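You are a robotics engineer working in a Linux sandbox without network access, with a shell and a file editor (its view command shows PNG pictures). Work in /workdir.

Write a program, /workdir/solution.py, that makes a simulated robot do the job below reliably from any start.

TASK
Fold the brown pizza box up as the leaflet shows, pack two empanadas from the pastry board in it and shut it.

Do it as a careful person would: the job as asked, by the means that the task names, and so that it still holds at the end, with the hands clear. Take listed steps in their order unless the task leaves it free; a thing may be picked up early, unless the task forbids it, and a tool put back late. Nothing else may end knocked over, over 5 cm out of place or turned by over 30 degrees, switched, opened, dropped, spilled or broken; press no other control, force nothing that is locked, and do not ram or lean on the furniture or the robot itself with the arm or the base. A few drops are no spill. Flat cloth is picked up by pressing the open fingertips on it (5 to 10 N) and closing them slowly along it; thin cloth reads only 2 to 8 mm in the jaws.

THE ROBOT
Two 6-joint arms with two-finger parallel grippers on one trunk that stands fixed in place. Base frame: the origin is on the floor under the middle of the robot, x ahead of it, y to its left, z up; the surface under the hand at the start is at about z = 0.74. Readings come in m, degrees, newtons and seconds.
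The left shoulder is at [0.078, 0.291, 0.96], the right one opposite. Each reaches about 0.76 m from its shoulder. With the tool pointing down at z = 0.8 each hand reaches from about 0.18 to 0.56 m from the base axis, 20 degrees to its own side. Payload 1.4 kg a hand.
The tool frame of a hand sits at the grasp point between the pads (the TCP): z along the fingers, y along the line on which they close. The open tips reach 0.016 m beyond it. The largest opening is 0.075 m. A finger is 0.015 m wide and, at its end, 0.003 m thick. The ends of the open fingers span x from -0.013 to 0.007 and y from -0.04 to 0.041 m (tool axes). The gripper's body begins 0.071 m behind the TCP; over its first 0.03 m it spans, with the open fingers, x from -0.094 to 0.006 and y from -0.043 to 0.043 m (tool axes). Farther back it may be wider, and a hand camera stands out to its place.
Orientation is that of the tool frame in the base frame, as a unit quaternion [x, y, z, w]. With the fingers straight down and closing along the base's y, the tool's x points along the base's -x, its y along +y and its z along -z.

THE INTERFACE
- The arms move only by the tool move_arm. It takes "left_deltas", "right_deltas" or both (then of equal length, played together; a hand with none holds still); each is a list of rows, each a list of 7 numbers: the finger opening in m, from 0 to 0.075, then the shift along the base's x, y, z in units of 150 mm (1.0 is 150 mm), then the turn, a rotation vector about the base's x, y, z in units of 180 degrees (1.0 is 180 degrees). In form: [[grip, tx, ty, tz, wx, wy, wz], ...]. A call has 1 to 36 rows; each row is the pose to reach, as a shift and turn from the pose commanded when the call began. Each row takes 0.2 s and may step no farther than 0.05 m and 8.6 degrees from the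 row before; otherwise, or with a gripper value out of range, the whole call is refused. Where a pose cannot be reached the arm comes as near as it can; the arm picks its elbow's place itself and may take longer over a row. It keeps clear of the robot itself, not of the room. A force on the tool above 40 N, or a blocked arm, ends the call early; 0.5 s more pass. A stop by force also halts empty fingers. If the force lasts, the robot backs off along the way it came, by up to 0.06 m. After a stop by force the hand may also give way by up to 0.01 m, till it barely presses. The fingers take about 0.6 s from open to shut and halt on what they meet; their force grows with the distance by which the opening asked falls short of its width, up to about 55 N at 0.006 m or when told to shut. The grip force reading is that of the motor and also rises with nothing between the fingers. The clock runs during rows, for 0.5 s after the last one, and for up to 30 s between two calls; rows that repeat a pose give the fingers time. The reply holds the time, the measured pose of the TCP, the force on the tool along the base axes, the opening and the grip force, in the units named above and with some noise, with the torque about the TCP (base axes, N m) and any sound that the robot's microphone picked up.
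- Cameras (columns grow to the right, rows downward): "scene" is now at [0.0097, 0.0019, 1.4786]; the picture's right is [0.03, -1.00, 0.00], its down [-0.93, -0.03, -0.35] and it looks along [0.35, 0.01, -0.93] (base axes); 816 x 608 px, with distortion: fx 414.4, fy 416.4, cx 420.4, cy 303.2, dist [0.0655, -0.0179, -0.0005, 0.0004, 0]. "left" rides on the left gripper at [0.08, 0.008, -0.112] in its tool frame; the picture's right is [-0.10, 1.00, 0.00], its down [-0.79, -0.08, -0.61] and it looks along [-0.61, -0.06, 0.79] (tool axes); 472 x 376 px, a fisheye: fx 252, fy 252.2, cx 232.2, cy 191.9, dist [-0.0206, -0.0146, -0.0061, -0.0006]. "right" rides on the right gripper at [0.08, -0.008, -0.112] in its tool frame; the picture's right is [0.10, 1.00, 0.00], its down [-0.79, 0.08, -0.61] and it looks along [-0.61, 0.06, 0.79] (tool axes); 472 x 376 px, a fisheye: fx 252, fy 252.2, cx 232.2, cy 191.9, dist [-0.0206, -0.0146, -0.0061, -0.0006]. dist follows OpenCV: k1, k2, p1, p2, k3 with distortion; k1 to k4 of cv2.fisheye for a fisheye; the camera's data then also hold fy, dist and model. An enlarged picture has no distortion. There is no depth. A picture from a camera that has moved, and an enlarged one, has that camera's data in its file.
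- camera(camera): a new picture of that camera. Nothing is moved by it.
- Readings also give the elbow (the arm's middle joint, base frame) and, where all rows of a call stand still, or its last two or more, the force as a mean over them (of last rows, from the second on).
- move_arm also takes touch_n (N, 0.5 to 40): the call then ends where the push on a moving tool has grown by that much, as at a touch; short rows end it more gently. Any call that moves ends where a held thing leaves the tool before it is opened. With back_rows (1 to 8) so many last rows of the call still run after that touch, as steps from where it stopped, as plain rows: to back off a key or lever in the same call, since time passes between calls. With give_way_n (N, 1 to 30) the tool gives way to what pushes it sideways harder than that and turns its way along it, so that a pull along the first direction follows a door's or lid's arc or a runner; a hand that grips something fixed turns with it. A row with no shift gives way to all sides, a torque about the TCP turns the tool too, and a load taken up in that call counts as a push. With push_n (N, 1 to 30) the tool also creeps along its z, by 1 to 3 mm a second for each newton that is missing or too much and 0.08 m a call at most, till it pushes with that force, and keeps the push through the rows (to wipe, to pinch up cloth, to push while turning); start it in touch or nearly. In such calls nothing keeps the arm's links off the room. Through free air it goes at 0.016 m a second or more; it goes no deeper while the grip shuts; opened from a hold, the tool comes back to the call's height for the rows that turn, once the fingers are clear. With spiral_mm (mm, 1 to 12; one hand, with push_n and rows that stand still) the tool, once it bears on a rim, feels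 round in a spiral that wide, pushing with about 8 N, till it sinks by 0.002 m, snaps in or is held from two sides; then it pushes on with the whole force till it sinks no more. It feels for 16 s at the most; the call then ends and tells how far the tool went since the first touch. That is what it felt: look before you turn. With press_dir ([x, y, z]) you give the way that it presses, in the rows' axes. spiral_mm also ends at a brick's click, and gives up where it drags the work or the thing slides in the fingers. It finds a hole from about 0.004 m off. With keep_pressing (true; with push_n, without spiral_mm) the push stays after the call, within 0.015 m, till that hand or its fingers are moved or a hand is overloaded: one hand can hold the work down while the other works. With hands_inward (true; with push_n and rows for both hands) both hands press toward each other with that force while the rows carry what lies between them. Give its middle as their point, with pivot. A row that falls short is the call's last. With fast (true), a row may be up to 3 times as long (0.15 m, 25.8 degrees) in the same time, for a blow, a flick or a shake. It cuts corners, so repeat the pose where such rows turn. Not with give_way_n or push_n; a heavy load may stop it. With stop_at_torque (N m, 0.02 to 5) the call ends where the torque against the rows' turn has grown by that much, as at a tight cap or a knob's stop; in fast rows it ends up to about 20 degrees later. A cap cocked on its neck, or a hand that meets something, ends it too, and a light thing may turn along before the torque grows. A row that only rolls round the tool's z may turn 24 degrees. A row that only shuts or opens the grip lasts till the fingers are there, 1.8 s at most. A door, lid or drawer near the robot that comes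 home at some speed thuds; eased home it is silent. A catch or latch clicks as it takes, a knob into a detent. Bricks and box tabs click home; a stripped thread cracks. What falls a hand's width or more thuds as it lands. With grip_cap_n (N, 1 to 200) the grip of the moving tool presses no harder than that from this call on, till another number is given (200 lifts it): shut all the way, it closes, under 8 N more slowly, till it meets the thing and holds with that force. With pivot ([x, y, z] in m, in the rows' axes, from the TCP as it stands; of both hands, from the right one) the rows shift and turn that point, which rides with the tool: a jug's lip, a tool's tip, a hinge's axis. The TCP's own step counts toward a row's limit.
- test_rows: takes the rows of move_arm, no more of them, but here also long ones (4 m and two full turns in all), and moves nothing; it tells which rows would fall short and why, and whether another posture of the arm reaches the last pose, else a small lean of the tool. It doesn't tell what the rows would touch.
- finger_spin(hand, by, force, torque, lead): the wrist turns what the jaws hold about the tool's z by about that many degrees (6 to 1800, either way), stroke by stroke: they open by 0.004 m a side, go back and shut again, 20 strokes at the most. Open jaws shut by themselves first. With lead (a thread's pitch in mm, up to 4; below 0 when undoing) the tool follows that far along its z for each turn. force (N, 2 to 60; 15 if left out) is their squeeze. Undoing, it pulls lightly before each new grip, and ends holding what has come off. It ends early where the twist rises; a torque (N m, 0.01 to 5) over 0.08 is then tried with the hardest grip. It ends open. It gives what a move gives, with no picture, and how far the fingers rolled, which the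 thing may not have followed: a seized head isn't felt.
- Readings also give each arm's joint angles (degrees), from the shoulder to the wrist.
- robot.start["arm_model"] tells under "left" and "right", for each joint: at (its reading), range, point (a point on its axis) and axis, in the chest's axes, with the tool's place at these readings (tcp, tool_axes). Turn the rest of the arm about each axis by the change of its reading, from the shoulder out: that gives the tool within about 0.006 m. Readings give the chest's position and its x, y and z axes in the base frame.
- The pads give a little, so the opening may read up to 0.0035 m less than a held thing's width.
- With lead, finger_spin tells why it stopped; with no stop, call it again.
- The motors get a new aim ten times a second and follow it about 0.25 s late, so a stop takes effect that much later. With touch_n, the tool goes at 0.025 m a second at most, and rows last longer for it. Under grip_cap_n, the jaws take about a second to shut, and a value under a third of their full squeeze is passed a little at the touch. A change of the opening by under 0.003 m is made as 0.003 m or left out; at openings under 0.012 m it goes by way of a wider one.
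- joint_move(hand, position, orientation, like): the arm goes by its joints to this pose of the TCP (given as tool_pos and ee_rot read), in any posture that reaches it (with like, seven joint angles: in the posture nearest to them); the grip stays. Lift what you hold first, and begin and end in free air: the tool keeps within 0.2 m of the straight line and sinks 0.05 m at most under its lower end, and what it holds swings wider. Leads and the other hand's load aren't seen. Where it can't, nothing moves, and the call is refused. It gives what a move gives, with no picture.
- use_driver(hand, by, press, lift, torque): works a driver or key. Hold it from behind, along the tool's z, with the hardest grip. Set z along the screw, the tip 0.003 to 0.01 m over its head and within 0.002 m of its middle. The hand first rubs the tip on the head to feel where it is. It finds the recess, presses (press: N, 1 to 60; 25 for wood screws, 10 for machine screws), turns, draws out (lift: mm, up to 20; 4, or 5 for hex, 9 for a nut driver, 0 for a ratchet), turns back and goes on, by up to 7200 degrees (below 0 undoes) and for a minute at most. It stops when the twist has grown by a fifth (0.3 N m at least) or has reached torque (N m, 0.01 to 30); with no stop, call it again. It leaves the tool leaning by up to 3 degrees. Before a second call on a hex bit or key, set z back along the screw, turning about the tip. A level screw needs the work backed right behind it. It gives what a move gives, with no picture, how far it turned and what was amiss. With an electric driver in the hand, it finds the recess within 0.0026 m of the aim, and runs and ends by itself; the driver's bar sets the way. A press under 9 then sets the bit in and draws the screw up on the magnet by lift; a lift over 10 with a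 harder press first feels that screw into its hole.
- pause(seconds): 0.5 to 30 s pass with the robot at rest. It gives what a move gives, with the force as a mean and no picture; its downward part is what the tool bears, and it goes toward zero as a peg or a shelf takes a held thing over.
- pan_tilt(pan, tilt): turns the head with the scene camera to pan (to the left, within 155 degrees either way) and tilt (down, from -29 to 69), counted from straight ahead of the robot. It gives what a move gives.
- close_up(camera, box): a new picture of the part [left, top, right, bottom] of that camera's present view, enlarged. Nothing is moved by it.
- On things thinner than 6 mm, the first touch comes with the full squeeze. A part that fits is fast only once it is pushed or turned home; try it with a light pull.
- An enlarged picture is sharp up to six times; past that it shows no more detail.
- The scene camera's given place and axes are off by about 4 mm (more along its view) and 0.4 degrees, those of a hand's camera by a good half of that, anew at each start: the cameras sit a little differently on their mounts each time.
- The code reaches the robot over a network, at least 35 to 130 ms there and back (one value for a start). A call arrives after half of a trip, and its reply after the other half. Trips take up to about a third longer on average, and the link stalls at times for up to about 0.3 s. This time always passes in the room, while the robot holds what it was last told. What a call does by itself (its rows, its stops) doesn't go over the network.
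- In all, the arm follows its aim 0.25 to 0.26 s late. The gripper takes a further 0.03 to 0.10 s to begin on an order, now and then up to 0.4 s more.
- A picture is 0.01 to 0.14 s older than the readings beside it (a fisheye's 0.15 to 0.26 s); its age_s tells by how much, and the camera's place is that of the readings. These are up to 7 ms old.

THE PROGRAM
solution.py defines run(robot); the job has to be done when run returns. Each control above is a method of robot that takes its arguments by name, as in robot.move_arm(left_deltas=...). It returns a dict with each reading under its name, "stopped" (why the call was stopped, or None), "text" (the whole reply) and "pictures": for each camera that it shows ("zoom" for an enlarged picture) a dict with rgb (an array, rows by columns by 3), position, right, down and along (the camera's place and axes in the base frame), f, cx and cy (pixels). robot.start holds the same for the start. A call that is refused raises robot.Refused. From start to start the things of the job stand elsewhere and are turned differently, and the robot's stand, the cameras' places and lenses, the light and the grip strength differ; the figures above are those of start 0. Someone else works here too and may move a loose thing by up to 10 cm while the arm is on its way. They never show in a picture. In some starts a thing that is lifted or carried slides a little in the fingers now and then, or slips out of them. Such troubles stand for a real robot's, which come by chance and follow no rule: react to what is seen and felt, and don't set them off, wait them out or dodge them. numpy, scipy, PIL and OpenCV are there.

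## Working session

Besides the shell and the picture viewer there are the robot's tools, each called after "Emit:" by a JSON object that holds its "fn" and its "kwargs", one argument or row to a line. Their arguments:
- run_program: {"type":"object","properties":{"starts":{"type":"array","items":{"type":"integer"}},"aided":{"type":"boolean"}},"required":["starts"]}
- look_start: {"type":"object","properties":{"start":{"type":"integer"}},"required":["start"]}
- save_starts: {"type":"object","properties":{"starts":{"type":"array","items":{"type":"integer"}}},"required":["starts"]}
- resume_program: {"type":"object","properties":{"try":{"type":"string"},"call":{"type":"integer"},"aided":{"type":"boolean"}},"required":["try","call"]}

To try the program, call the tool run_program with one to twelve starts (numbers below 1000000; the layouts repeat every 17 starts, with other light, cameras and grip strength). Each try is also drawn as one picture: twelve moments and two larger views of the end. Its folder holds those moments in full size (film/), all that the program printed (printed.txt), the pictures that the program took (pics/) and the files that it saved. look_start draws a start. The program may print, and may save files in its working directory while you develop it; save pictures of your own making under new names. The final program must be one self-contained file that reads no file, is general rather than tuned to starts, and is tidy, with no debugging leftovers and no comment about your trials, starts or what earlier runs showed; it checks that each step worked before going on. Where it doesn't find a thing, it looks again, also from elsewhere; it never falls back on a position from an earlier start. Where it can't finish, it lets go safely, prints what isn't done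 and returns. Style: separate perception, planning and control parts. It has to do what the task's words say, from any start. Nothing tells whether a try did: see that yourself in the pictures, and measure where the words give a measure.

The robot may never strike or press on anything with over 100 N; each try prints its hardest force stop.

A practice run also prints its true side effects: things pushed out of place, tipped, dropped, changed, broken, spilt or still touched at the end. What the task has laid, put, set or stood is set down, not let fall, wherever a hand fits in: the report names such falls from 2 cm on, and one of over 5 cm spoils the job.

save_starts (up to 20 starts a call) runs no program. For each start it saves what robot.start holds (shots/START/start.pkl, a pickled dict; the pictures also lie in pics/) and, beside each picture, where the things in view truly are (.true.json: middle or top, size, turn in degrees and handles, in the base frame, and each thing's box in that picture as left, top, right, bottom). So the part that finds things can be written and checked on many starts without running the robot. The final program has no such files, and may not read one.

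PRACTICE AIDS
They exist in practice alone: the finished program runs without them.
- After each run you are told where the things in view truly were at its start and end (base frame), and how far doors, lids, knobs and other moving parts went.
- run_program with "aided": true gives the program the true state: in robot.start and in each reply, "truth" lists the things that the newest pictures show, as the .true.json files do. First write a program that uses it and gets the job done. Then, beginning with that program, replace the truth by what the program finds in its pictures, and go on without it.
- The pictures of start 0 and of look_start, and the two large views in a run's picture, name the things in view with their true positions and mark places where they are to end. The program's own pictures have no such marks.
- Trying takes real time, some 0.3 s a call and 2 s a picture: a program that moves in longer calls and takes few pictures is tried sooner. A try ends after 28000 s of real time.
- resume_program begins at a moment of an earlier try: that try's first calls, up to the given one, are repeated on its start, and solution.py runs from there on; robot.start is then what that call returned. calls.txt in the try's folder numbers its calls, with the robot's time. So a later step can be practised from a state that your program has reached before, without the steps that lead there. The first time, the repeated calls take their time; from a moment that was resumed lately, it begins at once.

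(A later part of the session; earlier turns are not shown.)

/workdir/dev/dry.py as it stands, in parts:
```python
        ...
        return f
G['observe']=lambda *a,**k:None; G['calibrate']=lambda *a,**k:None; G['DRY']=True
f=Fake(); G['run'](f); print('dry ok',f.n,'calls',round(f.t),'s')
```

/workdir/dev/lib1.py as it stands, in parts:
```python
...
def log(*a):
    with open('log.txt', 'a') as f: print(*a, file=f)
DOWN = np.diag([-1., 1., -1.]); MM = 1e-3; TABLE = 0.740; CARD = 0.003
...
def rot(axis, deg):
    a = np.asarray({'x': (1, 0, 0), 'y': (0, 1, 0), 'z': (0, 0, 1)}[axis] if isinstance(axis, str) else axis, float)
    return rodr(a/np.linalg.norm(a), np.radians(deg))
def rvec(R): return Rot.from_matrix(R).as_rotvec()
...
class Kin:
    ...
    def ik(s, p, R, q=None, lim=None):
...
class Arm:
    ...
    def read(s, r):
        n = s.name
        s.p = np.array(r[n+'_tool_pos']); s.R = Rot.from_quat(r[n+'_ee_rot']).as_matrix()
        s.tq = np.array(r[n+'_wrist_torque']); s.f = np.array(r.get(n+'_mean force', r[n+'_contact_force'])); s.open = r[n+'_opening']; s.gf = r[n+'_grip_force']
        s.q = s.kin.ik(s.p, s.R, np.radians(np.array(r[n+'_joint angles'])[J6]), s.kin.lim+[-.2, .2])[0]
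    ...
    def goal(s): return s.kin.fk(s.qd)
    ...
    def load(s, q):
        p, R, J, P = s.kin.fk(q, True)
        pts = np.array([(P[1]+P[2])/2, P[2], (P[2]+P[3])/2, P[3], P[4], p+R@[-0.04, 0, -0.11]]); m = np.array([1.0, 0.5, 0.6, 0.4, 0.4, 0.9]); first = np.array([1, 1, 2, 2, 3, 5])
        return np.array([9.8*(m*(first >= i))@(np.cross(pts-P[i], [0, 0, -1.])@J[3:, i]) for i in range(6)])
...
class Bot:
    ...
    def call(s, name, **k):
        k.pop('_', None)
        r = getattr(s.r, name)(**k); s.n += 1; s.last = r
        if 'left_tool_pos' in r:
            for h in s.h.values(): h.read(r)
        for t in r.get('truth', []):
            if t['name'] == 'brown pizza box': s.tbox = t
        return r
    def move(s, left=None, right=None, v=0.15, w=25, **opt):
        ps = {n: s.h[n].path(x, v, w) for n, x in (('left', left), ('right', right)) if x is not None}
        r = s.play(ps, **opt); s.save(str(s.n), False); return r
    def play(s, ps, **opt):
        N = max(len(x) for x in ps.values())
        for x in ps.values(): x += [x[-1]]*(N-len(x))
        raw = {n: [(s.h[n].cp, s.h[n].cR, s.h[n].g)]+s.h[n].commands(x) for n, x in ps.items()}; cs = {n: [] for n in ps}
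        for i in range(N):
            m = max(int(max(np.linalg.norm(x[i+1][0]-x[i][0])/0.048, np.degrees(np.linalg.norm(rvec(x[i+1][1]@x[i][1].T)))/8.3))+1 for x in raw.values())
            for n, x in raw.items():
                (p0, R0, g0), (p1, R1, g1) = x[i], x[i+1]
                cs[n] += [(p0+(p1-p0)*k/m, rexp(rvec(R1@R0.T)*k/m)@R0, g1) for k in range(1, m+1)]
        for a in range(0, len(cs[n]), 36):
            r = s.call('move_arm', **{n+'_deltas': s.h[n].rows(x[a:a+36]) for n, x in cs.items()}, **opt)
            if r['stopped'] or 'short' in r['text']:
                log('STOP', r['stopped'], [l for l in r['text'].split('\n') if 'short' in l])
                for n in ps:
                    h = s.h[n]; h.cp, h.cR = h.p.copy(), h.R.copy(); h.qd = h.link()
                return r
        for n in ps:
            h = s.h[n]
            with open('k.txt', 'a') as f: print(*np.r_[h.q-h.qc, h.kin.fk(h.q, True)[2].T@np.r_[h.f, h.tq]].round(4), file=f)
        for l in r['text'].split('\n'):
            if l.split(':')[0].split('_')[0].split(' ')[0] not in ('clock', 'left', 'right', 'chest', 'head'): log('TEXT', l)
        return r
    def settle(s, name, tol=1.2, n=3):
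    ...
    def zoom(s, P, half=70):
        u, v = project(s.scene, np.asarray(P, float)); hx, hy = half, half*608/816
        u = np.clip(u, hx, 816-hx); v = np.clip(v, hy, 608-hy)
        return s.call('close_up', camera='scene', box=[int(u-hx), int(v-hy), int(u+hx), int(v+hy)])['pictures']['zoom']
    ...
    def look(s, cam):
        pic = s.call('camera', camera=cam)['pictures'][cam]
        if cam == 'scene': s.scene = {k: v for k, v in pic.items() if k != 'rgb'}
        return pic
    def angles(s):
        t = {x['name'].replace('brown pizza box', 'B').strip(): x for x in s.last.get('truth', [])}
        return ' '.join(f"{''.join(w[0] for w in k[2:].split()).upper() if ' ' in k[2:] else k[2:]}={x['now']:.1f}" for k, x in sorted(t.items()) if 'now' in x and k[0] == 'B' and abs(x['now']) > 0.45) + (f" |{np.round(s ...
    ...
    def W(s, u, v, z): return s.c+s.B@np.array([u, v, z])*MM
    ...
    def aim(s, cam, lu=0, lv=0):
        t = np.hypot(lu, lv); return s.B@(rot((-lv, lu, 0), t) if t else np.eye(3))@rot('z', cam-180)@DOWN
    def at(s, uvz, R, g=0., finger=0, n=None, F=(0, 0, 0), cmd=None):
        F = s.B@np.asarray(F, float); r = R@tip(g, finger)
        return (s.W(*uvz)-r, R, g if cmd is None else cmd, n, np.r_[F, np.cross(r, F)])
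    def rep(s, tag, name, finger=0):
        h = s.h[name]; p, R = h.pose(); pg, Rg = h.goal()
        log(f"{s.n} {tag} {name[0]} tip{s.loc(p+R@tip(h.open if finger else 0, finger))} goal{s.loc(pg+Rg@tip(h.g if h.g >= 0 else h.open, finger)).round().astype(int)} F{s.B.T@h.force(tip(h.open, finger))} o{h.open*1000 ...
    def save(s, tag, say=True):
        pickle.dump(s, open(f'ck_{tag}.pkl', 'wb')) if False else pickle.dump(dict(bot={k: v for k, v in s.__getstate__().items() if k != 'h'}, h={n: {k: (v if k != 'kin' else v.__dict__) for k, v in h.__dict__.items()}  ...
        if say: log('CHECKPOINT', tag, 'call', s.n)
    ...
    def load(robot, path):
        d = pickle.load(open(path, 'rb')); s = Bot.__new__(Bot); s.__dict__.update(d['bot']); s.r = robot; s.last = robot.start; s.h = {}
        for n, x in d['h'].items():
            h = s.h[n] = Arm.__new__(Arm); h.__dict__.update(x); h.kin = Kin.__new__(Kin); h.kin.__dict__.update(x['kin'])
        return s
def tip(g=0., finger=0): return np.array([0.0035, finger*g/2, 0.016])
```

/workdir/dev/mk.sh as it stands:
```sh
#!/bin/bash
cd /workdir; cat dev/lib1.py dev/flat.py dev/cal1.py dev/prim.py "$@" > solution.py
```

View /workdir/pics/s.png

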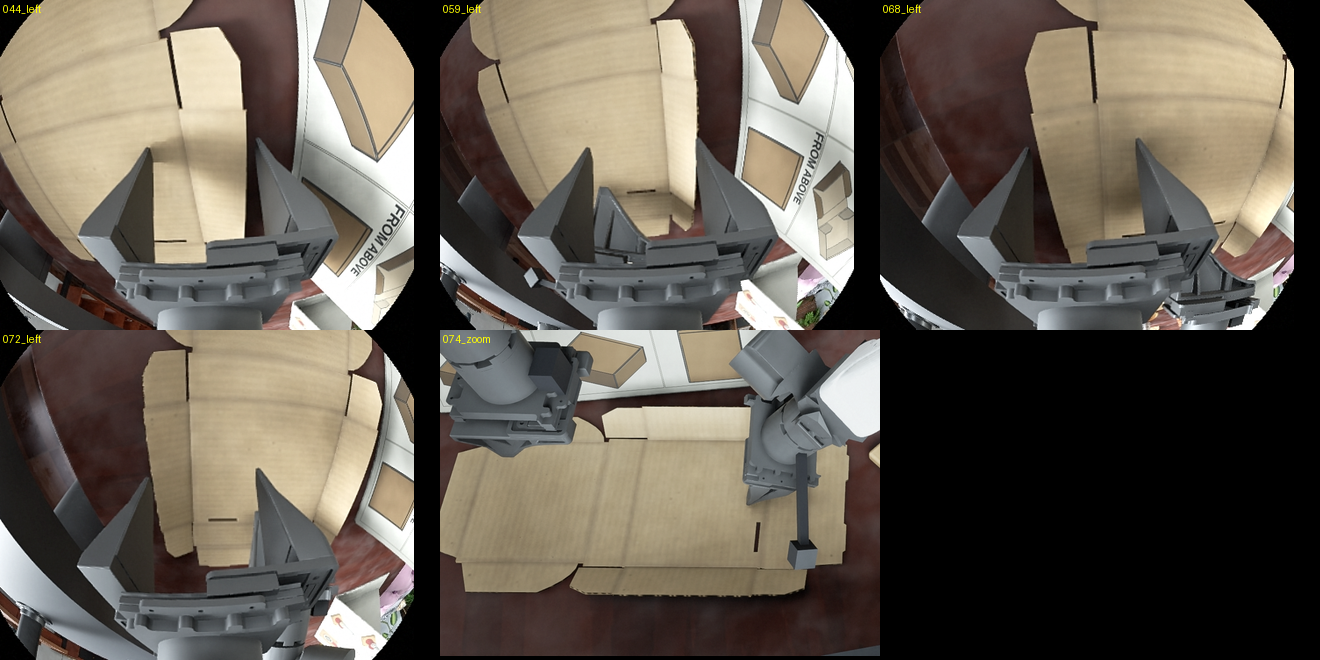

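```bash
cd /workdir
cd dev; cat > reach1.py <<'EOF'
import sys,pickle,json
exec(open('lib1.py').read())
def margin(k,p,R,q=None):
    best=-99,None
    az=np.arctan2(p[1]-k.pt[0][1],p[0]-k.pt[0][0])
    q0=k.at.copy() if q is None else q
    q1,ok=k.ik(p,R,q0,k.lim+[-.3,.3])
    if not ok: return -99,None
    m=np.degrees(np.minimum(q1-k.lim[:,0],k.lim[:,1]-q1)).min()
    return m,q1
if __name__=='__main__':
  for st in range(17):
    start=pickle.load(open(f'/workdir/shots/{st}/start.pkl','rb')); T={t['name']:t for t in json.load(open(f'/workdir/shots/{st}/pics/000_scene.true.json'))['things']}
    t=T['brown pizza box']; c=np.r_[t['centre'][:2],TABLE]; B=rot('z',t['yaw']); K={n:Kin(start,n) for n in ('left','right')}
    if st==0: print(np.degrees(K['left'].lim).T, np.degrees(K['left'].at))
    out=[]
    for nm,cr,n,L,rng,hands,tm in (('near',(-81.5,0),(-1,0),43,(-50,0,50),('left','right'),33),('far',(81.5,0),(1,0),43,(-50,0,50),('left','right'),33),('wn',(-77,195),(-1,0),35,(-25,25),('left',),28),('wf',(77,195),(1,0),35,(-25,25),('left',),28),('fl',(0,262),(0,1),34,(-40,0,40),('left',),28),('iw',(0,-120),(0,-1),48,(0,),('left','right'),22)):
        n=np.r_[n,0.]; tv=np.cross([0,0,1.],n); best=(-99,)
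        for h in hands:
          for sg in (1,-1):
            for lean in (0,-10,10,-20,20,-30,30):
              for s in rng:
                x=sg*tv; R0=np.c_[x,np.cross([0,0,-1.],x),[0,0,-1]]; R0=rot(n,lean)@R0; m=99; q=None
                for xx,zz,th in ((69-L-37.5,3,-2.5),(8,18,tm),(-30,6,tm*.7),(0,80,0)):
                    R=B@rot(np.cross(n,[0,0,1]),th)@R0; p=c+B@(np.r_[cr,0]+tv*s+n*xx+[0,0,zz])*MM-R@tip()
                    mm,q=margin(K[h],p,R,q); m=min(m,mm)
                    if q is None: break
                sc=min(m,15)-abs(lean)*.2
                if sc>best[0]: best=(sc,f'{nm}:{h[0]}{np.degrees(np.arctan2(x[1],x[0]))%360:.0f}/{lean}/{s}={m:.0f}')
        out.append(best[-1] if len(best)>1 else nm+':none')
    print(st,c[:2]*1000,t['yaw'],*out,flush=True)
EOF
time python3 reach1.py
```

```text
[[-148.  -88.    2.  -88.    2. -118.]
 [ 173.  118.  175.   88.  178.  118.]] [28.1 11.8 83.9 84.1 89.3 27.6]
0 [261. 141.] -39.0 near:l270/0/-50=23 far:l90/0/-50=28 wn:l270/0/-25=31 wf:l270/0/-25=36 fl:l180/0/-40=31 iw:l180/0/0=43
1 [357. 154.] 29.0 near:l90/0/-50=37 far:l90/0/-50=26 wn:l90/0/25=19 wf:l90/0/-25=25 fl:l180/0/-40=42 iw:l180/0/0=26
2 [512. -47.] 29.0 near:l90/20/-50=32 far:l90/-30/50=45 wn:l90/0/-25=28 wf:l90/0/25=25 fl:l180/0/0=17 iw:r180/20/0=38
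3 [393. 173.] -12.0 near:l270/0/-50=20 far:l90/0/-50=26 wn:l270/0/-25=20 wf:l90/0/-25=17 fl:l180/0/-40=20 iw:l180/0/0=30
4 [274.  17.] -13.0 near:l90/0/-50=27 far:l90/0/-50=21 wn:l270/0/-25=21 wf:l90/0/-25=36 fl:l180/0/-40=40 iw:l180/0/0=23
5 [465.  65.] -13.0 near:r270/-20/50=23 far:l270/-30/-50=15 wn:l90/-20/-25=12 wf:l90/20/25=6 fl:l180/0/40=23 iw:l180/10/0=14
6 [473. 114.] -34.0 near:r270/-20/50=41 far:r270/20/-50=25 wn:l270/-30/25=16 wf:l90/30/-25=13 fl:l180/-20/40=32 iw:l180/0/0=17
7 [488. 172.] 32.0 near:l90/0/-50=13 far:l90/0/50=15 wn:l90/0/-25=31 wf:l90/0/-25=31 fl:l180/0/-40=35 iw:l180/20/0=15
8 [459.  96.] -12.0 near:r270/-20/50=19 far:l270/-20/-50=18 wn:l90/-10/-25=14 wf:l90/10/25=15 fl:l180/0/40=25 iw:l180/10/0=25
9 [426. 262.] 5.0 near:l270/0/-50=19 far:l90/0/-50=23 wn:l270/0/-25=19 wf:l90/0/-25=20 fl:l180/0/-40=19 iw:l180/0/0=28
10 [322.  86.] 1.0 near:l90/0/-50=30 far:l90/0/-50=25 wn:l270/0/-25=18 wf:l90/0/-25=32 fl:l180/0/-40=41 iw:l180/0/0=27
11 [399. 126.] 29.0 near:l90/0/-50=30 far:l90/0/0=24 wn:l90/0/-25=21 wf:l90/0/-25=37 fl:l180/0/-40=45 iw:l180/10/0=23
12 [333. 183.] -6.0 near:l270/0/-50=24 far:l90/0/-50=34 wn:l270/0/-25=32 wf:l90/0/-25=21 fl:l180/0/-40=34 iw:l180/0/0=37
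13 [474. 149.] 20.0 near:l90/10/-50=19 far:l90/0/50=14 wn:l270/0/-25=24 wf:l90/0/-25=29 fl:l180/0/-40=32 iw:l180/20/0=28
14 [478. 168.] -5.0 near:l270/20/50=13 far:l270/-10/0=14 wn:l90/-10/-25=15 wf:l90/0/-25=13 fl:l180/0/40=25 iw:l180/10/0=29
15 [442. 240.] 3.0 near:l270/0/-50=16 far:l90/0/-50=18 wn:l270/0/-25=16 wf:l90/0/-25=22 fl:l180/0/-40=15 iw:l180/0/0=24
16 [387. 152.] -6.0 near:l270/0/-50=22 far:l90/0/-50=23 wn:l270/0/-25=25 wf:l90/0/-25=26 fl:l180/0/-40=27 iw:l180/0/0=27
real	0m52.007s
user	0m50.591s
sys	0m0.258s
```

```bash
cd /workdir/dev; cat > prim.py <<'EOF'
def sync(b,cam='scene',P=(0,40,20)):
    if cam=='scene': pic=b.zoom(b.W(*P),95)
    else: pic=b.look(cam)
    T={t['name']:t for t in b.last['truth']}; t=b.tbox
    ax=[np.array(T[k]['pivot']) for k in ('brown pizza box front wall','brown pizza box back wall') if k in T]
    b.c=np.r_[t['centre'][:2],TABLE]; b.B=rot('z',t['yaw'])
    if len(ax)==2: d=ax[1]-ax[0]; b.B=rot('z',(t['yaw']+np.degrees(np.arctan2(-d[0],d[1])))/2)
    log(b.n,'sync',b.c*1000,t['yaw'],b.angles()); return pic
def side_of(b,R,n): return 1 if R[:,1]@(b.B@np.r_[n[0],n[1],0])>0 else -1
def press(b,uv,R,N,z=3,top=70):
    return [b.at((*uv,top),R),b.at((*uv,z+8),R),b.at((*uv,z),R,n=2),b.at((*uv,z),R,n=3,F=(0,0,-N))]
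def rise(b,name,dz=70):
    p,R=b.h[name].goal(); return [(p,R,None,2),(p+[0,0,dz*MM],R)]
def cs(d): return np.cos(np.radians(d)),np.sin(np.radians(d))
class Flap:
    def __init__(s,b,name,c,n,L,R): s.b,s.name,s.c,s.n,s.L,s.R=b,name,np.array(c,float),np.array(n,float),L,R; s.f=side_of(b,R,n)
    def tilt(s,t): return rot(s.b.B@np.cross(np.r_[s.n,0],[0,0,1]),t)@s.R
    def inner(s,a,z,t,g,n=None,N=0,cmd=None): return s.b.at((*(s.c-s.n*a),z),s.tilt(t),g*MM,-s.f,n,(0,0,-N),None if cmd is None else cmd*MM)
    def go(s,tag,wps,**k): s.b.move(**{s.name:wps},**k); s.b.rep(tag,s.name,-s.f)
    def face(s,a,ph,r):
        c,k=cs(ph); return np.array([a+r*c+1.5*k,r*k-1.5*c-1.5])
    def span(s,a,ph,t):
        c,k=cs(t); P=s.face(a,ph,np.linspace(0,s.L,90)); ok=P[1]*c-P[0]*k>0; ok[-1]=True
        return (P[0]*c+P[1]*k)[ok].max()
    def roll(s,a,ph,d):
        E=s.face(a,ph,s.L); return np.degrees(np.arctan2(E[1],E[0])-np.arcsin(min(1,d/np.hypot(*E))))
    def stroke(s,a,ph0,phs,tmax,cap=15,N=25,first=False,bite=3):
        b,L=s.b,s.L; t0=-2.5
        if first: b.move(**{s.name:[s.inner(a,75,t0,75),s.inner(a,10,t0,75)]}); b.settle(s.name)
        g=s.span(a,ph0,t0)
        s.go('shut',([] if first else [s.inner(a,9,t0,75,2)])+[s.inner(a,3,t0,75,2),s.inner(a,3,t0,75,3,N),s.inner(a-(75-g)*.25,3,t0,g,2,N,g-12),(None,None,None,3)],grip_cap_n=cap)
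        if first: a=np.clip(b.h[s.name].open*1000+1-L,a-6,a)
        E=s.face(a,ph0,L); c,k=cs(t0); d=E[1]*c-E[0]*k; w=[]
        for ph in phs:
            t=min(tmax,s.roll(a,ph,d)) if ph<100 or not w else t; g=s.span(a,ph,t); w.append(s.inner(a,3,t,g,2,N,g-(8 if ph<70 else bite)))
        log('   plan',f'a{a:.1f} d{d:.1f} t{t:.0f} g{g:.1f}')
        s.go('roll',w+[(None,None,None,1)]); s.t=t; s.a=a
        s.go('rel',[s.inner(a,3,t,min(75,g+30),3,N),s.inner(a,3,t*.6,75,2,N*.6),s.inner(a,9,t*.3,75,2)])
    def away(s): s.go('away',[s.inner(s.a,80,0,75)])
EOF
cat > e15.py <<'EOF'
def run(robot):
    b=Bot.load(robot,'/workdir/runs/009_start16/ck_cal.pkl')
    for k,sg in enumerate((1,-1)):
        f=Flap(b,'left',(81.5*sg,0),(sg,0),43.2,b.aim(90,0,0))
        f.stroke(26,0,(10,22,35,48),33,first=True)
        f.stroke(29,19,(35,50,65,80,98,115),33)
        f.stroke(44,58,(75,90,110,130,150,170),20); f.away(); sync(b,'left')
    b.save('sides')
    for c,n,L,cam in (((77.3,200),(1,0),34.7,90),((-77.3,200),(-1,0),34.7,90),((0,262.5),(0,1),33.8,180)):
        f=Flap(b,'left',c,n,L,b.aim(cam,0,0))
        b.move(left=[f.inner(35,100,0,75)]); sync(b,'left')
        f.stroke(69-L,0,(12,26,40,55),30,first=True)
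        f.stroke(37,23,(40,55,70,90,110,130,150,170),26); f.away(); b.look('left')
    b.move(left=[b.at((0,330,150),b.aim(90))]); sync(b,P=(0,100,20))
EOF
./mk.sh dev/e15.py; python3 dry.py 16; grep plan /tmp/dry/log.txt
```

```text
   plan a20.0 d-0.2 t31 g58.1
   plan a29.0 d14.2 t33 g31.0
   plan a44.0 d37.3 t5 g28.6
   plan a20.0 d-0.2 t31 g58.1
   plan a29.0 d14.2 t33 g31.0
   plan a44.0 d37.3 t5 g28.6
   plan a28.3 d-0.2 t28 g55.9
   plan a37.0 d13.7 t25 g11.1
   plan a28.3 d-0.2 t28 g55.9
   plan a37.0 d13.7 t25 g11.1
   plan a29.2 d-0.2 t27 g55.9
   plan a37.0 d13.3 t25 g11.0Traceback (most recent call last):
  File "/workdir/dev/dry.py", line 20, in <module>
    f=Fake(); G['run'](f); print('dry ok',f.n,'calls',round(f.t),'s')
              ~~~~~~~~^^^
  File "solution.py", line 333, in run
    b.move(left=[b.at((0,330,150),b.aim(90))]); sync(b,P=(0,100,20))
    ~~~~~~^^^^^^^^^^^^^^^^^^^^^^^^^^^^^^^^^^^^
  File "solution.py", line 123, in move
    ps = {n: s.h[n].path(x, v, w) for n, x in (('left', left), ('right', right)) if x is not None}
             ~~~~~~~~~~~^^^^^^^^^
  File "solution.py", line 87, in path
    q = s.solve(p+(p1-p)*t, rexp(rv*t)@R, q); out.append((q, g+(g1-g)*t if g1 > -0.5 and g > -0.5 else g1, W+(W1-W)*t))
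  File "solution.py", line 75, in solve
    if not ok: raise Unreachable(f'{s.name} {p*1000} {np.degrees(q)}')
               ^^^^^^^^^^^^^^^^^^^^^^^^^^^^^^^^^^^^^^^^^^^^^^^^^^^^^^^
Unreachable: left [421.  476.3 905.6] [ -20.4   25.5   90.2   64.3   90.  -115.2]
```

```bash
cd /workdir/dev; python3 - <<'EOF'
s=open('prim.py').read()
s=s.replace("t=min(tmax,s.roll(a,ph,d)) if ph<100 or not w else t;","t=min(tmax,s.roll(a,ph,d)) if ph<65 else np.interp(ph,[60,95,150,170],[min(tmax,s.roll(a,60,d)) if ph0<50 else 0,tmax,tmax,tmax*.72]);")
s=s.replace("        log('   plan',f'a{a:.1f} d{d:.1f} t{t:.0f} g{g:.1f}')\n","        log('   plan',f'a{a:.1f} d{d:.1f} t{t:.0f} g{g:.1f}')\n")
open('prim.py','w').write(s)
s=open('e15.py').read()
s=s.replace("b.at((0,330,150),b.aim(90))","b.at((0,330,150),b.aim(180))").replace("170),20)","170),22)")
open('e15.py','w').write(s)
EOF
./mk.sh dev/e15.py; python3 dry.py 16; grep plan /tmp/dry/log.txt | head -3
```

```text
dry ok 59 calls 129 s
   plan a20.0 d-0.2 t31 g58.1
   plan a29.0 d14.2 t33 g31.0
   plan a44.0 d37.3 t16 g17.2
```

Emit:
{"fn": "resume_program", "kwargs": {
  "try": "runs/009_start16",
  "call": 23,
  "aided": true
}}

```text
start 16: the program ran to its end; ended at 195 s after 72 calls; force stops 2, the hardest at 50 N; side effects: none; picture: runs/021_start16/film.png
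truly, at the start (base frame, m): brown pizza box middle [0.387, 0.152, 0.741], turned -6.0 degrees; empanada middle [0.333, -0.188, 0.769], turned 117.0 degrees; brown pizza box inside top [0.387, 0.153, 0.743], turned -6.0 degrees; empanada middle [0.41, -0.136, 0.769], turned 129.0 degrees; pastry board middle [0.372, -0.162, 0.747], turned 124.0 degrees; brown pizza box left side middle [0.285, 0.163, 0.741], turned to 0.0 degrees (shut 90.0, open 0.0); brown pizza box left front ear middle [0.274, 0.063, 0.741], turned to -0.0 degrees (shut 90.0, open 0.0); brown pizza box front wall middle [0.377, 0.054, 0.741], turned to -0.0 degrees (shut 90.0, open 0.0); brown pizza box wall top middle [0.374, 0.029, 0.741], turned to -0.0 degrees (shut 90.0, open 0.0); brown pizza box inner wall middle [0.372, 0.005, 0.741], turned to 0.0 degrees (shut 90.0, open 0.0); brown pizza box left back ear middle [0.295, 0.26, 0.741], turned to 0.0 degrees (shut 90.0, open 0.0); brown pizza box back wall middle [0.398, 0.249, 0.741], turned to -0.0 degrees (shut 90.0, open 0.0); brown pizza box right side middle [0.49, 0.141, 0.741], turned to 0.0 degrees (shut 90.0, open 0.0); brown pizza box right front ear middle [0.479, 0.041, 0.741], turned to -0.0 degrees (shut 90.0, open 0.0); brown pizza box right back ear middle [0.5, 0.238, 0.741], turned to 0.0 degrees (shut 90.0, open 0.0); brown pizza box left lid wing middle [0.315, 0.354, 0.741], turned to 0.0 degrees (shut 90.0, open 0.0)
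truly, at the end (base frame, m): brown pizza box middle [0.368, 0.155, 0.742], turned -10.0 degrees; empanada middle [0.333, -0.188, 0.769], turned 117.0 degrees; brown pizza box inside top [0.369, 0.157, 0.743], turned -10.0 degrees; empanada middle [0.41, -0.136, 0.769], turned 129.0 degrees; brown pizza box lid flap middle [0.416, 0.429, 0.749], turned to 26.1 degrees (shut 90.0, open 0.0); brown pizza box lid middle [0.401, 0.344, 0.741], turned to 0.1 degrees (shut 90.0, open 0.0); brown pizza box right lid wing middle [0.493, 0.33, 0.747], turned to 19.9 degrees (shut 90.0, open 0.0); brown pizza box left lid wing middle [0.312, 0.362, 0.75], turned to 30.0 degrees (shut 90.0, open 0.0); new sieve middle [0.36, -0.46, 0.786], turned -90.0 degrees; rusty sieve middle [0.47, -0.38, 0.786], turned -90.0 degrees; pastry board middle [0.372, -0.162, 0.747], turned 124.0 degrees; ring nut middle [0.26, -0.49, 0.75], turned 180.0 degrees; brown pizza box back wall middle [0.385, 0.252, 0.742], turned to -0.1 degrees (shut 90.0, open 0.0); brown pizza box right back ear middle [0.485, 0.234, 0.75], turned to 0.0 degrees (shut 90.0, open 0.0); brown pizza box left back ear middle [0.284, 0.269, 0.745], turned to 0.2 degrees (shut 90.0, open 0.0); leaflet middle [0.651, 0.243, 0.873], turned -94.0 degrees
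truly, parts that move: brown pizza box left side turns from 90 (shut) to 0 (open) degrees: 0 at the start, 0 to 8.8 on the way, 8.2 at the end; brown pizza box left front ear turns from 90 (shut) to 0 (open) degrees: -0 at the start, -0 to 0.1 on the way, 0.1 at the end; brown pizza box front wall turns from 90 (shut) to 0 (open) degrees: -0 at the start, -0 to 0.2 on the way, 0.1 at the end; brown pizza box wall top turns from 90 (shut) to 0 (open) degrees: -0 at the start, -0 to -0 on the way, -0 at the end; brown pizza box inner wall turns from 90 (shut) to 0 (open) degrees: 0 at the start, 0 to 0 on the way, -0 at the end; brown pizza box left back ear turns from 90 (shut) to 0 (open) degrees: 0 at the start, 0 to 0.2 on the way, 0.2 at the end; brown pizza box back wall turns from 90 (shut) to 0 (open) degrees: -0 at the start, -0.1 to -0 on the way, -0.1 at the end; brown pizza box right side turns from 90 (shut) to 0 (open) degrees: 0 at the start, 0 to 54.9 on the way, 22.9 at the end
```

```bash
cd /workdir; cat runs/021_start16/log.txt | cut -c1-170
```

```text
28 shut l tip[58.4 -0.4  1.1] goal[63  0  3] F[ -0.1   0.1 -23.9] o64/14  |[ 2 -1  1]-6,0
   plan a22.2 d-0.1 t30 g60.0
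29 roll l tip[56.2  1.8 -0.9] goal[63  0  5] F[ -0.3   0.4 -22.9] o52/0 RS=16.8 |[ 1 -1  1]-6,0
30 rel l tip[67.  -2.9  9.5] goal[59  0  9] F[-1.2  0.3  0.6] o74/0 RS=16.8 |[ 1 -1  2]-6,0
31 shut l tip[58.5 -2.   1.1] goal[60  0  3] F[  0.1   0.2 -24. ] o63/15 RS=17.0 |[ 1 -1  1]-6,0
   plan a29.0 d14.2 t33 g31.0
32 roll l tip[57.  -4.5 -1. ] goal[54  0  4] F[ -4.   -0.1 -19.4] o38/15 RS=54.9 |[-16   0   1]-8,0
33 rel l tip[59.8 -3.  10.1] goal[52  0  9] F[-1.5  0.5  0.8] o75/0 RS=28.5 |[-18   0   2]-8,0
34 shut l tip[43.4 -1.2  1.4] goal[46  0  3] F[  0.1   0.3 -24. ] o57/1 RS=28.5 |[-18   0   1]-8,0
   plan a44.0 d37.3 t16 g17.2
35 roll l tip[44.3 -5.  -0.6] goal[39  0  3] F[ -3.3  -0.7 -20.8] o40/16 RS=32.5 |[-30   1   2]-10,0
36 rel l tip[41.8 -2.2  8. ] goal[37  0  9] F[-0.7  0.3  0.9] o75/0 RS=22.9 |[-30   1   2]-10,0
37 away l tip[40.  -1.5 82.9] goal[37  0 80] F[-0.4  0.6 -0.9] o75/0 RS=22.9 |[-30   1   2]-10,0
38 sync [357. 156. 740.] -10.0 RS=22.9 |[0 0 2]-10,0
STOP None ["left hand out of reach, approached as far as the arm can: row 4 (row 4: the arm would meet the robot's body; short by 0.013 m and 3.0 degrees)"]
41 shut l tip[-58.5  -1.9   2.5] goal[-67  -2   2] F[  0.2  -0.  -25.3] o74/0 RS=22.9 |[0 0 2]-10,0
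   plan a26.0 d0.0 t28 g63.4
STOP None ["left hand out of reach, approached as far as the arm can: row 1 (row 1: the arm would meet the robot's body; short by 0.023 m and 8.0 degrees)"]
42 roll l tip[-64.3  -0.6   2.6] goal[-69  -1   2] F[ 15.1   2.3 -37.7] o66/10 RS=22.9 |[-2  0  1]-10,0
STOP stopped in row 4 (left hand): the force on the tool passed its limit at 50 N (the readings are from after the stop); the commanded pose is now the measured one []
43 rel l tip[-64.2   0.8   3.2] goal[-64   1   3] F[0. 0. 0.] o74/0 LS=0.6 RS=22.9 |[-2  0  1]-10,0
STOP None ["left hand out of reach, approached as far as the arm can: row 6 (row 6: the arm would meet the robot's body; short by 0.006 m and 1.0 degrees)"]
44 shut l tip[-63.4   0.4   1.1] goal[-72   0   1] F[ -0.2   0.5 -25.3] o75/0 LS=0.6 RS=22.9 |[0 1 1]-10,0
   plan a29.0 d14.2 t33 g31.0
STOP None ["left hand out of reach, approached as far as the arm can: row 1 (row 1: the arm would meet the robot's body; short by 0.018 m and 7.0 degrees)"]
45 roll l tip[-66.5   0.5   0.9] goal[-87   0   0] F[ 18.7   2.8 -41.1] o69/6 LS=0.6 RS=22.9 |[-3  0  1]-10,0
STOP stopped in row 3 (left hand): the force on the tool passed its limit at 50 N (the readings are from after the stop); the commanded pose is now the measured one []
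46 rel l tip[-68.3   1.9   2.7] goal[-62   2   2] F[0. 0. 0.] o63/4 LS=6.7 RS=22.9 |[-4  1  1]-10,0
TEXT stops so far: 2, the hardest at 50 N
47 shut l tip[-49.5   5.   -2.1] goal[-46   0   3] F[ -0.3  -0.2 -22.7] o74/10 LS=1.3 RS=22.9 |[7 4 1]-8,0
   plan a44.0 d37.3 t16 g17.2
TEXT stops so far: 2, the hardest at 50 N
48 roll l tip[-46.3   2.6   1.8] goal[-39   0   3] F[  0.4   0.2 -23.9] o26/0 LS=8.8 RS=22.9 |[6 4 1]-8,0
TEXT stops so far: 2, the hardest at 50 N
49 rel l tip[-43.3   3.2   4. ] goal[-38   0   9] F[-1.2 -0.9  5.1] o75/0 LS=8.8 RS=22.9 |[7 4 2]-8,0
TEXT stops so far: 2, the hardest at 50 N
50 away l tip[-37.1   1.5  76.7] goal[-38   0  80] F[-2.3 -0.6  4.2] o75/0 LS=8.2 RS=22.9 |[7 4 2]-8,0
51 sync [365. 159. 740.] -8.0 LS=8.2 RS=22.9 |[0 0 2]-8,0
CHECKPOINT sides call 51
TEXT stops so far: 2, the hardest at 50 N
53 sync [365. 159. 740.] -8.0 RS=22.9 |[0 0 2]-8,0
TEXT stops so far: 2, the hardest at 50 N
TEXT stops so far: 2, the hardest at 50 N
TEXT stops so far: 2, the hardest at 50 N
TEXT stops so far: 2, the hardest at 50 N
TEXT stops so far: 2, the hardest at 50 N
58 shut l tip[ 43.4 198.7   0.6] goal[ 50 200   3] F[ -0.4  -0.3 -23.8] o68/15 LS=8.2 RLW=0.9 RS=22.9 |[1 0 2]-8,0
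   plan a34.3 d0.0 t25 g61.3
TEXT stops so far: 2, the hardest at 50 N
59 roll l tip[ 36.4 198.5  -1.2] goal[ 47 200   5] F[ -0.5  -0.3 -23.5] o52/0 LS=8.2 RLW=4.5 RS=22.9 |[1 0 2]-8,0
TEXT stops so far: 2, the hardest at 50 N
60 rel l tip[ 49.8 199.9   5.9] goal[ 43 200   9] F[-1.5 -0.7  2.8] o75/0 LS=8.2 RLW=4.5 RS=22.9 |[2 0 2]-8,0
TEXT stops so far: 2, the hardest at 50 N
61 shut l tip[ 52.4 200.9   0.6] goal[ 48 200   3] F[ -0.3  -0.6 -23.2] o60/15 LS=8.2 RLW=5.0 RS=22.9 |[2 0 2]-8,0
   plan a37.0 d13.7 t19 g13.4
TEXT stops so far: 2, the hardest at 50 N
62 roll l tip[ 49.8 198.5  -2.9] goal[ 42 200   3] F[ -4.8  -2.1 -14.8] o12/0 LS=8.2 RLW=19.9 RS=22.9 |[-1 -2  2]-8,0
TEXT stops so far: 2, the hardest at 50 N
63 rel l tip[ 48.7 200.    5.3] goal[ 40 200   9] F[-1.9 -0.7  3.5] o75/0 LS=8.2 RLW=19.9 RS=22.9 |[-1 -2  2]-8,0
TEXT stops so far: 2, the hardest at 50 N
64 away l tip[ 42.8 199.9  80.7] goal[ 40 200  80] F[-1.1 -0.1  0.4] o75/0 RLW=19.9 RS=22.9 |[-1 -2  2]-8,0
TEXT stops so far: 2, the hardest at 50 N
67 sync [364. 157. 740.] -8.0 LS=8.2 RLW=19.9 |[0 0 2]-8,0
TEXT stops so far: 2, the hardest at 50 N
TEXT stops so far: 2, the hardest at 50 N
TEXT stops so far: 2, the hardest at 50 N
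TEXT stops so far: 2, the hardest at 50 N
TEXT stops so far: 2, the hardest at 50 N
72 shut l tip[-51.8 198.4  -2.6] goal[-50 200   3] F[ -1.   -1.2 -20.7] o69/14 LS=8.2 RLW=19.9 RS=22.9 |[-1  0  2]-8,0
   plan a34.3 d0.0 t25 g61.3
TEXT stops so far: 2, the hardest at 50 N
73 roll l tip[-43.  197.7   1.2] goal[-47 200   5] F[ -0.3   0.1 -23.6] o54/0 LLW=0.5 LS=8.2 RLW=19.9 RS=22.9 |[-1  0  2]-8,0
TEXT stops so far: 2, the hardest at 50 N
74 rel l tip[-41.4 200.2  10.5] goal[-43 200   9] F[-0.3 -0.1 -0.7] o75/0 LLW=0.5 LS=8.2 RLW=19.9 RS=22.9 |[-1  0  2]-8,0
TEXT stops so far: 2, the hardest at 50 N
75 shut l tip[-50.1 199.   -2.6] goal[-48 200   3] F[ -0.8  -0.9 -21.2] o69/14 LLW=1.2 LS=8.2 RLW=19.9 RS=22.9 |[0 0 2]-8,0
   plan a37.0 d13.7 t19 g13.4
TEXT stops so far: 2, the hardest at 50 N
76 roll l tip[-54.9 197.9   2.6] goal[-42 200   3] F[  1.6  -0.3 -26.6] o45/9 LLW=41.7 LS=8.2 RLW=19.9 RS=22.9 |[ 4 -4  2]-10,0
TEXT stops so far: 2, the hardest at 50 N
77 rel l tip[-38.9 200.3  10.7] goal[-40 200   9] F[-0.2 -0.1 -1. ] o75/0 LLW=30.0 LS=8.2 RLW=19.9 RS=22.9 |[ 5 -3  2]-10,0
TEXT stops so far: 2, the hardest at 50 N
78 away l tip[-33.9 201.   84.1] goal[-40 200  80] F[-0.6  0.1 -1.4] o75/0 LLW=30.0 LS=8.2 RLW=19.9 |[ 5 -3  2]-10,0
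TEXT stops so far: 2, the hardest at 50 N
81 sync [368. 153. 740.] -10.0 LLW=30.0 RLW=19.9 |[0 0 2]-10,0
TEXT stops so far: 2, the hardest at 50 N
TEXT stops so far: 2, the hardest at 50 N
TEXT stops so far: 2, the hardest at 50 N
TEXT stops so far: 2, the hardest at 50 N
TEXT stops so far: 2, the hardest at 50 N
86 shut l tip[  3.1 231.3   1.6] goal[  0 235   3] F[ -0.2  -0.4 -24. ] o70/14 LLW=30.0 RLW=19.9 RS=22.9 |[0 1 2]-10,0
   plan a35.2 d0.0 t24 g61.3
TEXT stops so far: 2, the hardest at 50 N
87 roll l tip[  3.7 228.    2. ] goal[  0 231   5] F[ -0.3   0.2 -23.8] o54/0 LLW=30.0 LS=8.2 RLW=19.9 RS=22.9 |[0 2 2]-10,0
TEXT stops so far: 2, the hardest at 50 N
88 rel l tip[  4.7 231.4   7.3] goal[  0 227   9] F[-0.4 -0.7  1.1] o75/0 LLW=30.0 RLW=19.9 RS=22.9 |[0 2 2]-10,0
TEXT stops so far: 2, the hardest at 50 N
89 shut l tip[  0.7 232.3   1.6] goal[  0 233   3] F[  0.1  -0.8 -24.4] o70/14 LLW=30.0 LF=1.0 RLW=19.9 RS=22.9 |[0 2 2]-10,0
   plan a37.0 d13.3 t19 g13.3
TEXT stops so far: 2, the hardest at 50 N
90 roll l tip[  3.3 229.1   1.3] goal[  0 227   3] F[ -0.1  -1.3 -23.4] o18/0 LLW=30.0 LS=8.2 LF=26.1 RLW=19.9 RS=22.9 |[0 3 2]-10,0
TEXT stops so far: 2, the hardest at 50 N
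91 rel l tip[  3.4 228.4   6.4] goal[  0 225   9] F[-0.4 -0.8  1.7] o75/0 LLW=30.0 LF=26.1 RLW=19.9 RS=22.9 |[0 2 2]-10,0
TEXT stops so far: 2, the hardest at 50 N
92 away l tip[  3.6 226.1  82.8] goal[  0 225  80] F[-0.7 -0.3 -1. ] o75/0 LLW=30.0 LF=26.1 RLW=19.9 |[0 2 2]-10,0
TEXT stops so far: 2, the hardest at 50 N
95 sync [368. 155. 740.] -10.0 LLW=30.0 LF=26.1 RLW=19.9 |[0 0 2]-10,0
```

```bash
cd /workdir/dev; sed -i "s/not in ('clock', 'left', 'right', 'chest', 'head')/not in ('clock', 'left', 'right', 'chest', 'head', 'stops')/" lib1.py
python3 - <<'EOF'
s=open('prim.py').read()
a=s.index("    def stroke(")
s=s[:a]+'''    def angle(s,a,t,g):
        ph=np.arange(0,181.); return float(ph[np.argmin(np.abs(np.array([s.span(a,p,t) for p in ph])-g))])
    def opening(s): return s.b.h[s.name].open*1000+0.7
    def grab(s,a,ph0,cap,t0,N=25):
        g=s.span(a,ph0,t0)
        s.go('shut',[s.inner(a,9,t0,75,2),s.inner(a,3,t0,75,2),s.inner(a,3,t0,75,3,N),s.inner(a,3,t0,g,2,N,-1000),(None,None,None,3)],grip_cap_n=cap); s.b.rep('   B',s.name,s.f)
    def release(s,a,t,g,N=25):
        s.a=a; s.go('rel',[s.inner(a,3,t,min(75,g+30),3,N),s.inner(a,3,t*.6,75,2,N*.6),s.inner(a,9,t*.3,75,2)])
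    def first(s,cap=15,t0=-5,phs=(10,22,35,46),N=25):
        b,L=s.b,s.L; a=69-L
        b.move(**{s.name:[s.inner(a,75,t0,75),s.inner(a,10,t0,75)]}); b.settle(s.name)
        s.grab(a,0,cap,t0); a=np.clip(s.opening()-L,a-8,a); w=[]
        for ph in phs: t=s.roll(a,ph,0); g=s.span(a,ph,t); w.append(s.inner(a,3,t,g,2,N,-1000))
        s.go('roll',w); log(f'   plan a{a:.1f} t{t:.0f} g{g:.1f}'); s.release(a,t,g)
    def stroke(s,res,tmax=33,cap=10,N=25,last=170):
        b,L=s.b,s.L; t0=-2.5; a=min(L+2,71-s.span(0,res,t0))
        s.grab(a,res,cap,t0); ph0=s.angle(a,t0,s.opening()) if res>30 else res
        E=s.face(a,ph0,L); c,k=cs(t0); d=E[1]*c-E[0]*k; w=[]; top=last if a>L-8 else 115; free=False
        for ph in np.linspace(ph0,top,int((top-ph0)/17)+2)[1:]:
            if not free: t=min(tmax,s.roll(a,ph,d)); free=ph-t>62; p0,t1=ph,t
            else: t=np.interp(ph,[p0,p0+30,150,170],[t1,max(t1,22),24,17]) if top>120 else max(t1,22)
            g=s.span(a,ph,t); w.append(s.inner(a,3,t,g,2,N,max(0,g-3) if free else -1000))
        s.go('roll',w+[(None,None,None,1)]); peak=s.angle(a,t,s.opening()); log(f'   plan a{a:.1f} ph0={ph0:.0f} d{d:.1f} t{t:.0f} g{g:.1f} peak={peak}')
        s.release(a,t,s.opening()); return peak
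    def away(s): s.go('away',[s.inner(s.a,80,0,75)])
'''
open('prim.py','w').write(s)
EOF
cat > e16.py <<'EOF'
import re
def truth(b,k): return [t['now'] for t in b.last['truth'] if t['name']=='brown pizza box '+k][0]
def run(robot):
    b=Bot.load(robot,'/workdir/runs/009_start16/ck_cal.pkl'); h=b.h['left']
    if 'DRY' not in globals():
      for y in (0.05,0.17,0.30,0.42):
        out=[]
        for cam in (90,180,270):
          for lean in (0,30):
            R=rot('y',lean)@rot('z',cam-180)@DOWN; xs=np.arange(0.34,0.09,-0.01)
            rows=[[0.075]+((np.array([x,y,0.743])-R@tip()-h.cp)/0.15).tolist()+(rvec(R@h.cR.T)/np.pi).tolist() for x in xs]
            t=b.call('test_rows',left_deltas=rows)['text']
            if y==0.17 and cam==90 and lean==0: log(t[:900])
            m=re.search(r'rows? (\d+)[^:]*: ([^;]*)',t); out.append(f"{cam}/{lean}:"+(f"{xs[int(m[1])-1]:.2f} {m[2][-12:]}" if m else 'ok'))
        log(y,out)
    for c,n,L,cam,nm,kw in (((81.5,0),(1,0),43.2,90,'right side',{}),((77.3,200),(1,0),34.7,90,'right lid wing',{}),((-77.3,200),(-1,0),34.7,90,'left lid wing',dict(cap=10)),((0,262.5),(0,1),33.8,180,'lid flap',dict(cap=10,t0=-7))):
        f=Flap(b,'left',c,n,L,b.aim(cam,0,0))
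        b.move(left=[f.inner(35,100,0,75)]); sync(b,'left')
        f.first(**kw)
        for i in range(3):
            try: res=truth(b,nm)
            except IndexError: res=20+30*i
            if res<5 or res>80: break
            f.stroke(res)
        f.away()
    b.move(left=[b.at((0,330,150),b.aim(180))]); sync(b,P=(0,100,20))
EOF
sed -i "s/^G\['observe'\]/G['DRY']=True; G['truth']=lambda b,k:(_ for _ in ()).throw(IndexError()); G['observe']/" dry.py
./mk.sh dev/e16.py; python3 dry.py 16; grep plan /tmp/dry/log.txt | head -4
```

```text
dry ok 66 calls 149 s
   plan a17.8 t30 g56.6
   plan a30.4 ph0=20 d15.0 t33 g32.2 peak=118.0
   plan a43.4 ph0=180 d0.0 t33 g11.1 peak=172.0
   plan a45.2 ph0=180 d0.1 t33 g11.5 peak=172.0
```

Emit:
{"fn": "resume_program", "kwargs": {
  "try": "runs/009_start16",
  "call": 23,
  "aided": true
}}

```text
start 16: the program ran to its end; ended at 161 s after 72 calls; force stops 0; side effects: none; picture: runs/022_start16/film.png
truly, at the start (base frame, m): brown pizza box middle [0.387, 0.152, 0.741], turned -6.0 degrees; empanada middle [0.333, -0.188, 0.769], turned 117.0 degrees; brown pizza box inside top [0.387, 0.153, 0.743], turned -6.0 degrees; empanada middle [0.41, -0.136, 0.769], turned 129.0 degrees; pastry board middle [0.372, -0.162, 0.747], turned 124.0 degrees; brown pizza box left side middle [0.285, 0.163, 0.741], turned to 0.0 degrees (shut 90.0, open 0.0); brown pizza box left front ear middle [0.274, 0.063, 0.741], turned to -0.0 degrees (shut 90.0, open 0.0); brown pizza box front wall middle [0.377, 0.054, 0.741], turned to -0.0 degrees (shut 90.0, open 0.0); brown pizza box wall top middle [0.374, 0.029, 0.741], turned to -0.0 degrees (shut 90.0, open 0.0); brown pizza box inner wall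 middle [0.372, 0.005, 0.741], turned to 0.0 degrees (shut 90.0, open 0.0); brown pizza box left back ear middle [0.295, 0.26, 0.741], turned to 0.0 degrees (shut 90.0, open 0.0); brown pizza box back wall middle [0.398, 0.249, 0.741], turned to -0.0 degrees (shut 90.0, open 0.0); brown pizza box right side middle [0.49, 0.141, 0.741], turned to 0.0 degrees (shut 90.0, open 0.0); brown pizza box right front ear middle [0.479, 0.041, 0.741], turned to -0.0 degrees (shut 90.0, open 0.0); brown pizza box right back ear middle [0.5, 0.238, 0.741], turned to 0.0 degrees (shut 90.0, open 0.0); brown pizza box left lid wing middle [0.315, 0.354, 0.741], turned to 0.0 degrees (shut 90.0, open 0.0)
truly, at the end (base frame, m): brown pizza box middle [0.362, 0.149, 0.742], turned -7.0 degrees; empanada middle [0.333, -0.188, 0.769], turned 117.0 degrees; brown pizza box inside top [0.362, 0.151, 0.743], turned -7.0 degrees; empanada middle [0.41, -0.136, 0.769], turned 129.0 degrees; brown pizza box lid flap middle [0.395, 0.427, 0.743], turned to 4.2 degrees (shut 90.0, open 0.0); brown pizza box lid middle [0.384, 0.339, 0.742], turned to 0.0 degrees (shut 90.0, open 0.0); brown pizza box right lid wing middle [0.477, 0.331, 0.742], turned to 0.1 degrees (shut 90.0, open 0.0); brown pizza box left lid wing middle [0.292, 0.353, 0.743], turned to 4.1 degrees (shut 90.0, open 0.0); new sieve middle [0.36, -0.46, 0.786], turned -90.0 degrees; rusty sieve middle [0.47, -0.38, 0.786], turned -90.0 degrees; pastry board middle [0.372, -0.162, 0.747], turned 124.0 degrees; brown pizza box back wall middle [0.373, 0.247, 0.742], turned to -0.0 degrees (shut 90.0, open 0.0); ring nut middle [0.26, -0.49, 0.75], turned 180.0 degrees; brown pizza box right back ear middle [0.474, 0.234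, 0.75], turned to 0.0 degrees (shut 90.0, open 0.0); brown pizza box left back ear middle [0.271, 0.258, 0.742], turned to 0.0 degrees (shut 90.0, open 0.0); leaflet middle [0.651, 0.243, 0.873], turned -94.0 degrees
truly, parts that move: brown pizza box left side turns from 90 (shut) to 0 (open) degrees: 0 at the start, 0 to 0.1 on the way, 0.1 at the end; brown pizza box left front ear turns from 90 (shut) to 0 (open) degrees: -0 at the start, -0 to 0.1 on the way, 0.1 at the end; brown pizza box front wall turns from 90 (shut) to 0 (open) degrees: -0 at the start, -0 to 0.2 on the way, 0.1 at the end; brown pizza box wall top turns from 90 (shut) to 0 (open) degrees: -0 at the start, -0 to -0 on the way, -0 at the end; brown pizza box inner wall turns from 90 (shut) to 0 (open) degrees: 0 at the start, 0 to 0 on the way, -0 at the end; brown pizza box left back ear turns from 90 (shut) to 0 (open) degrees: 0 at the start, 0 to 0 on the way, 0 at the end; brown pizza box back wall turns from 90 (shut) to 0 (open) degrees: -0 at the start, -0.1 to 0.1 on the way, -0 at the end; brown pizza box right side turns from 90 (shut) to 0 (open) degrees: 0 at the start, 0 to 50.5 on the way, 23.8 at the end
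```

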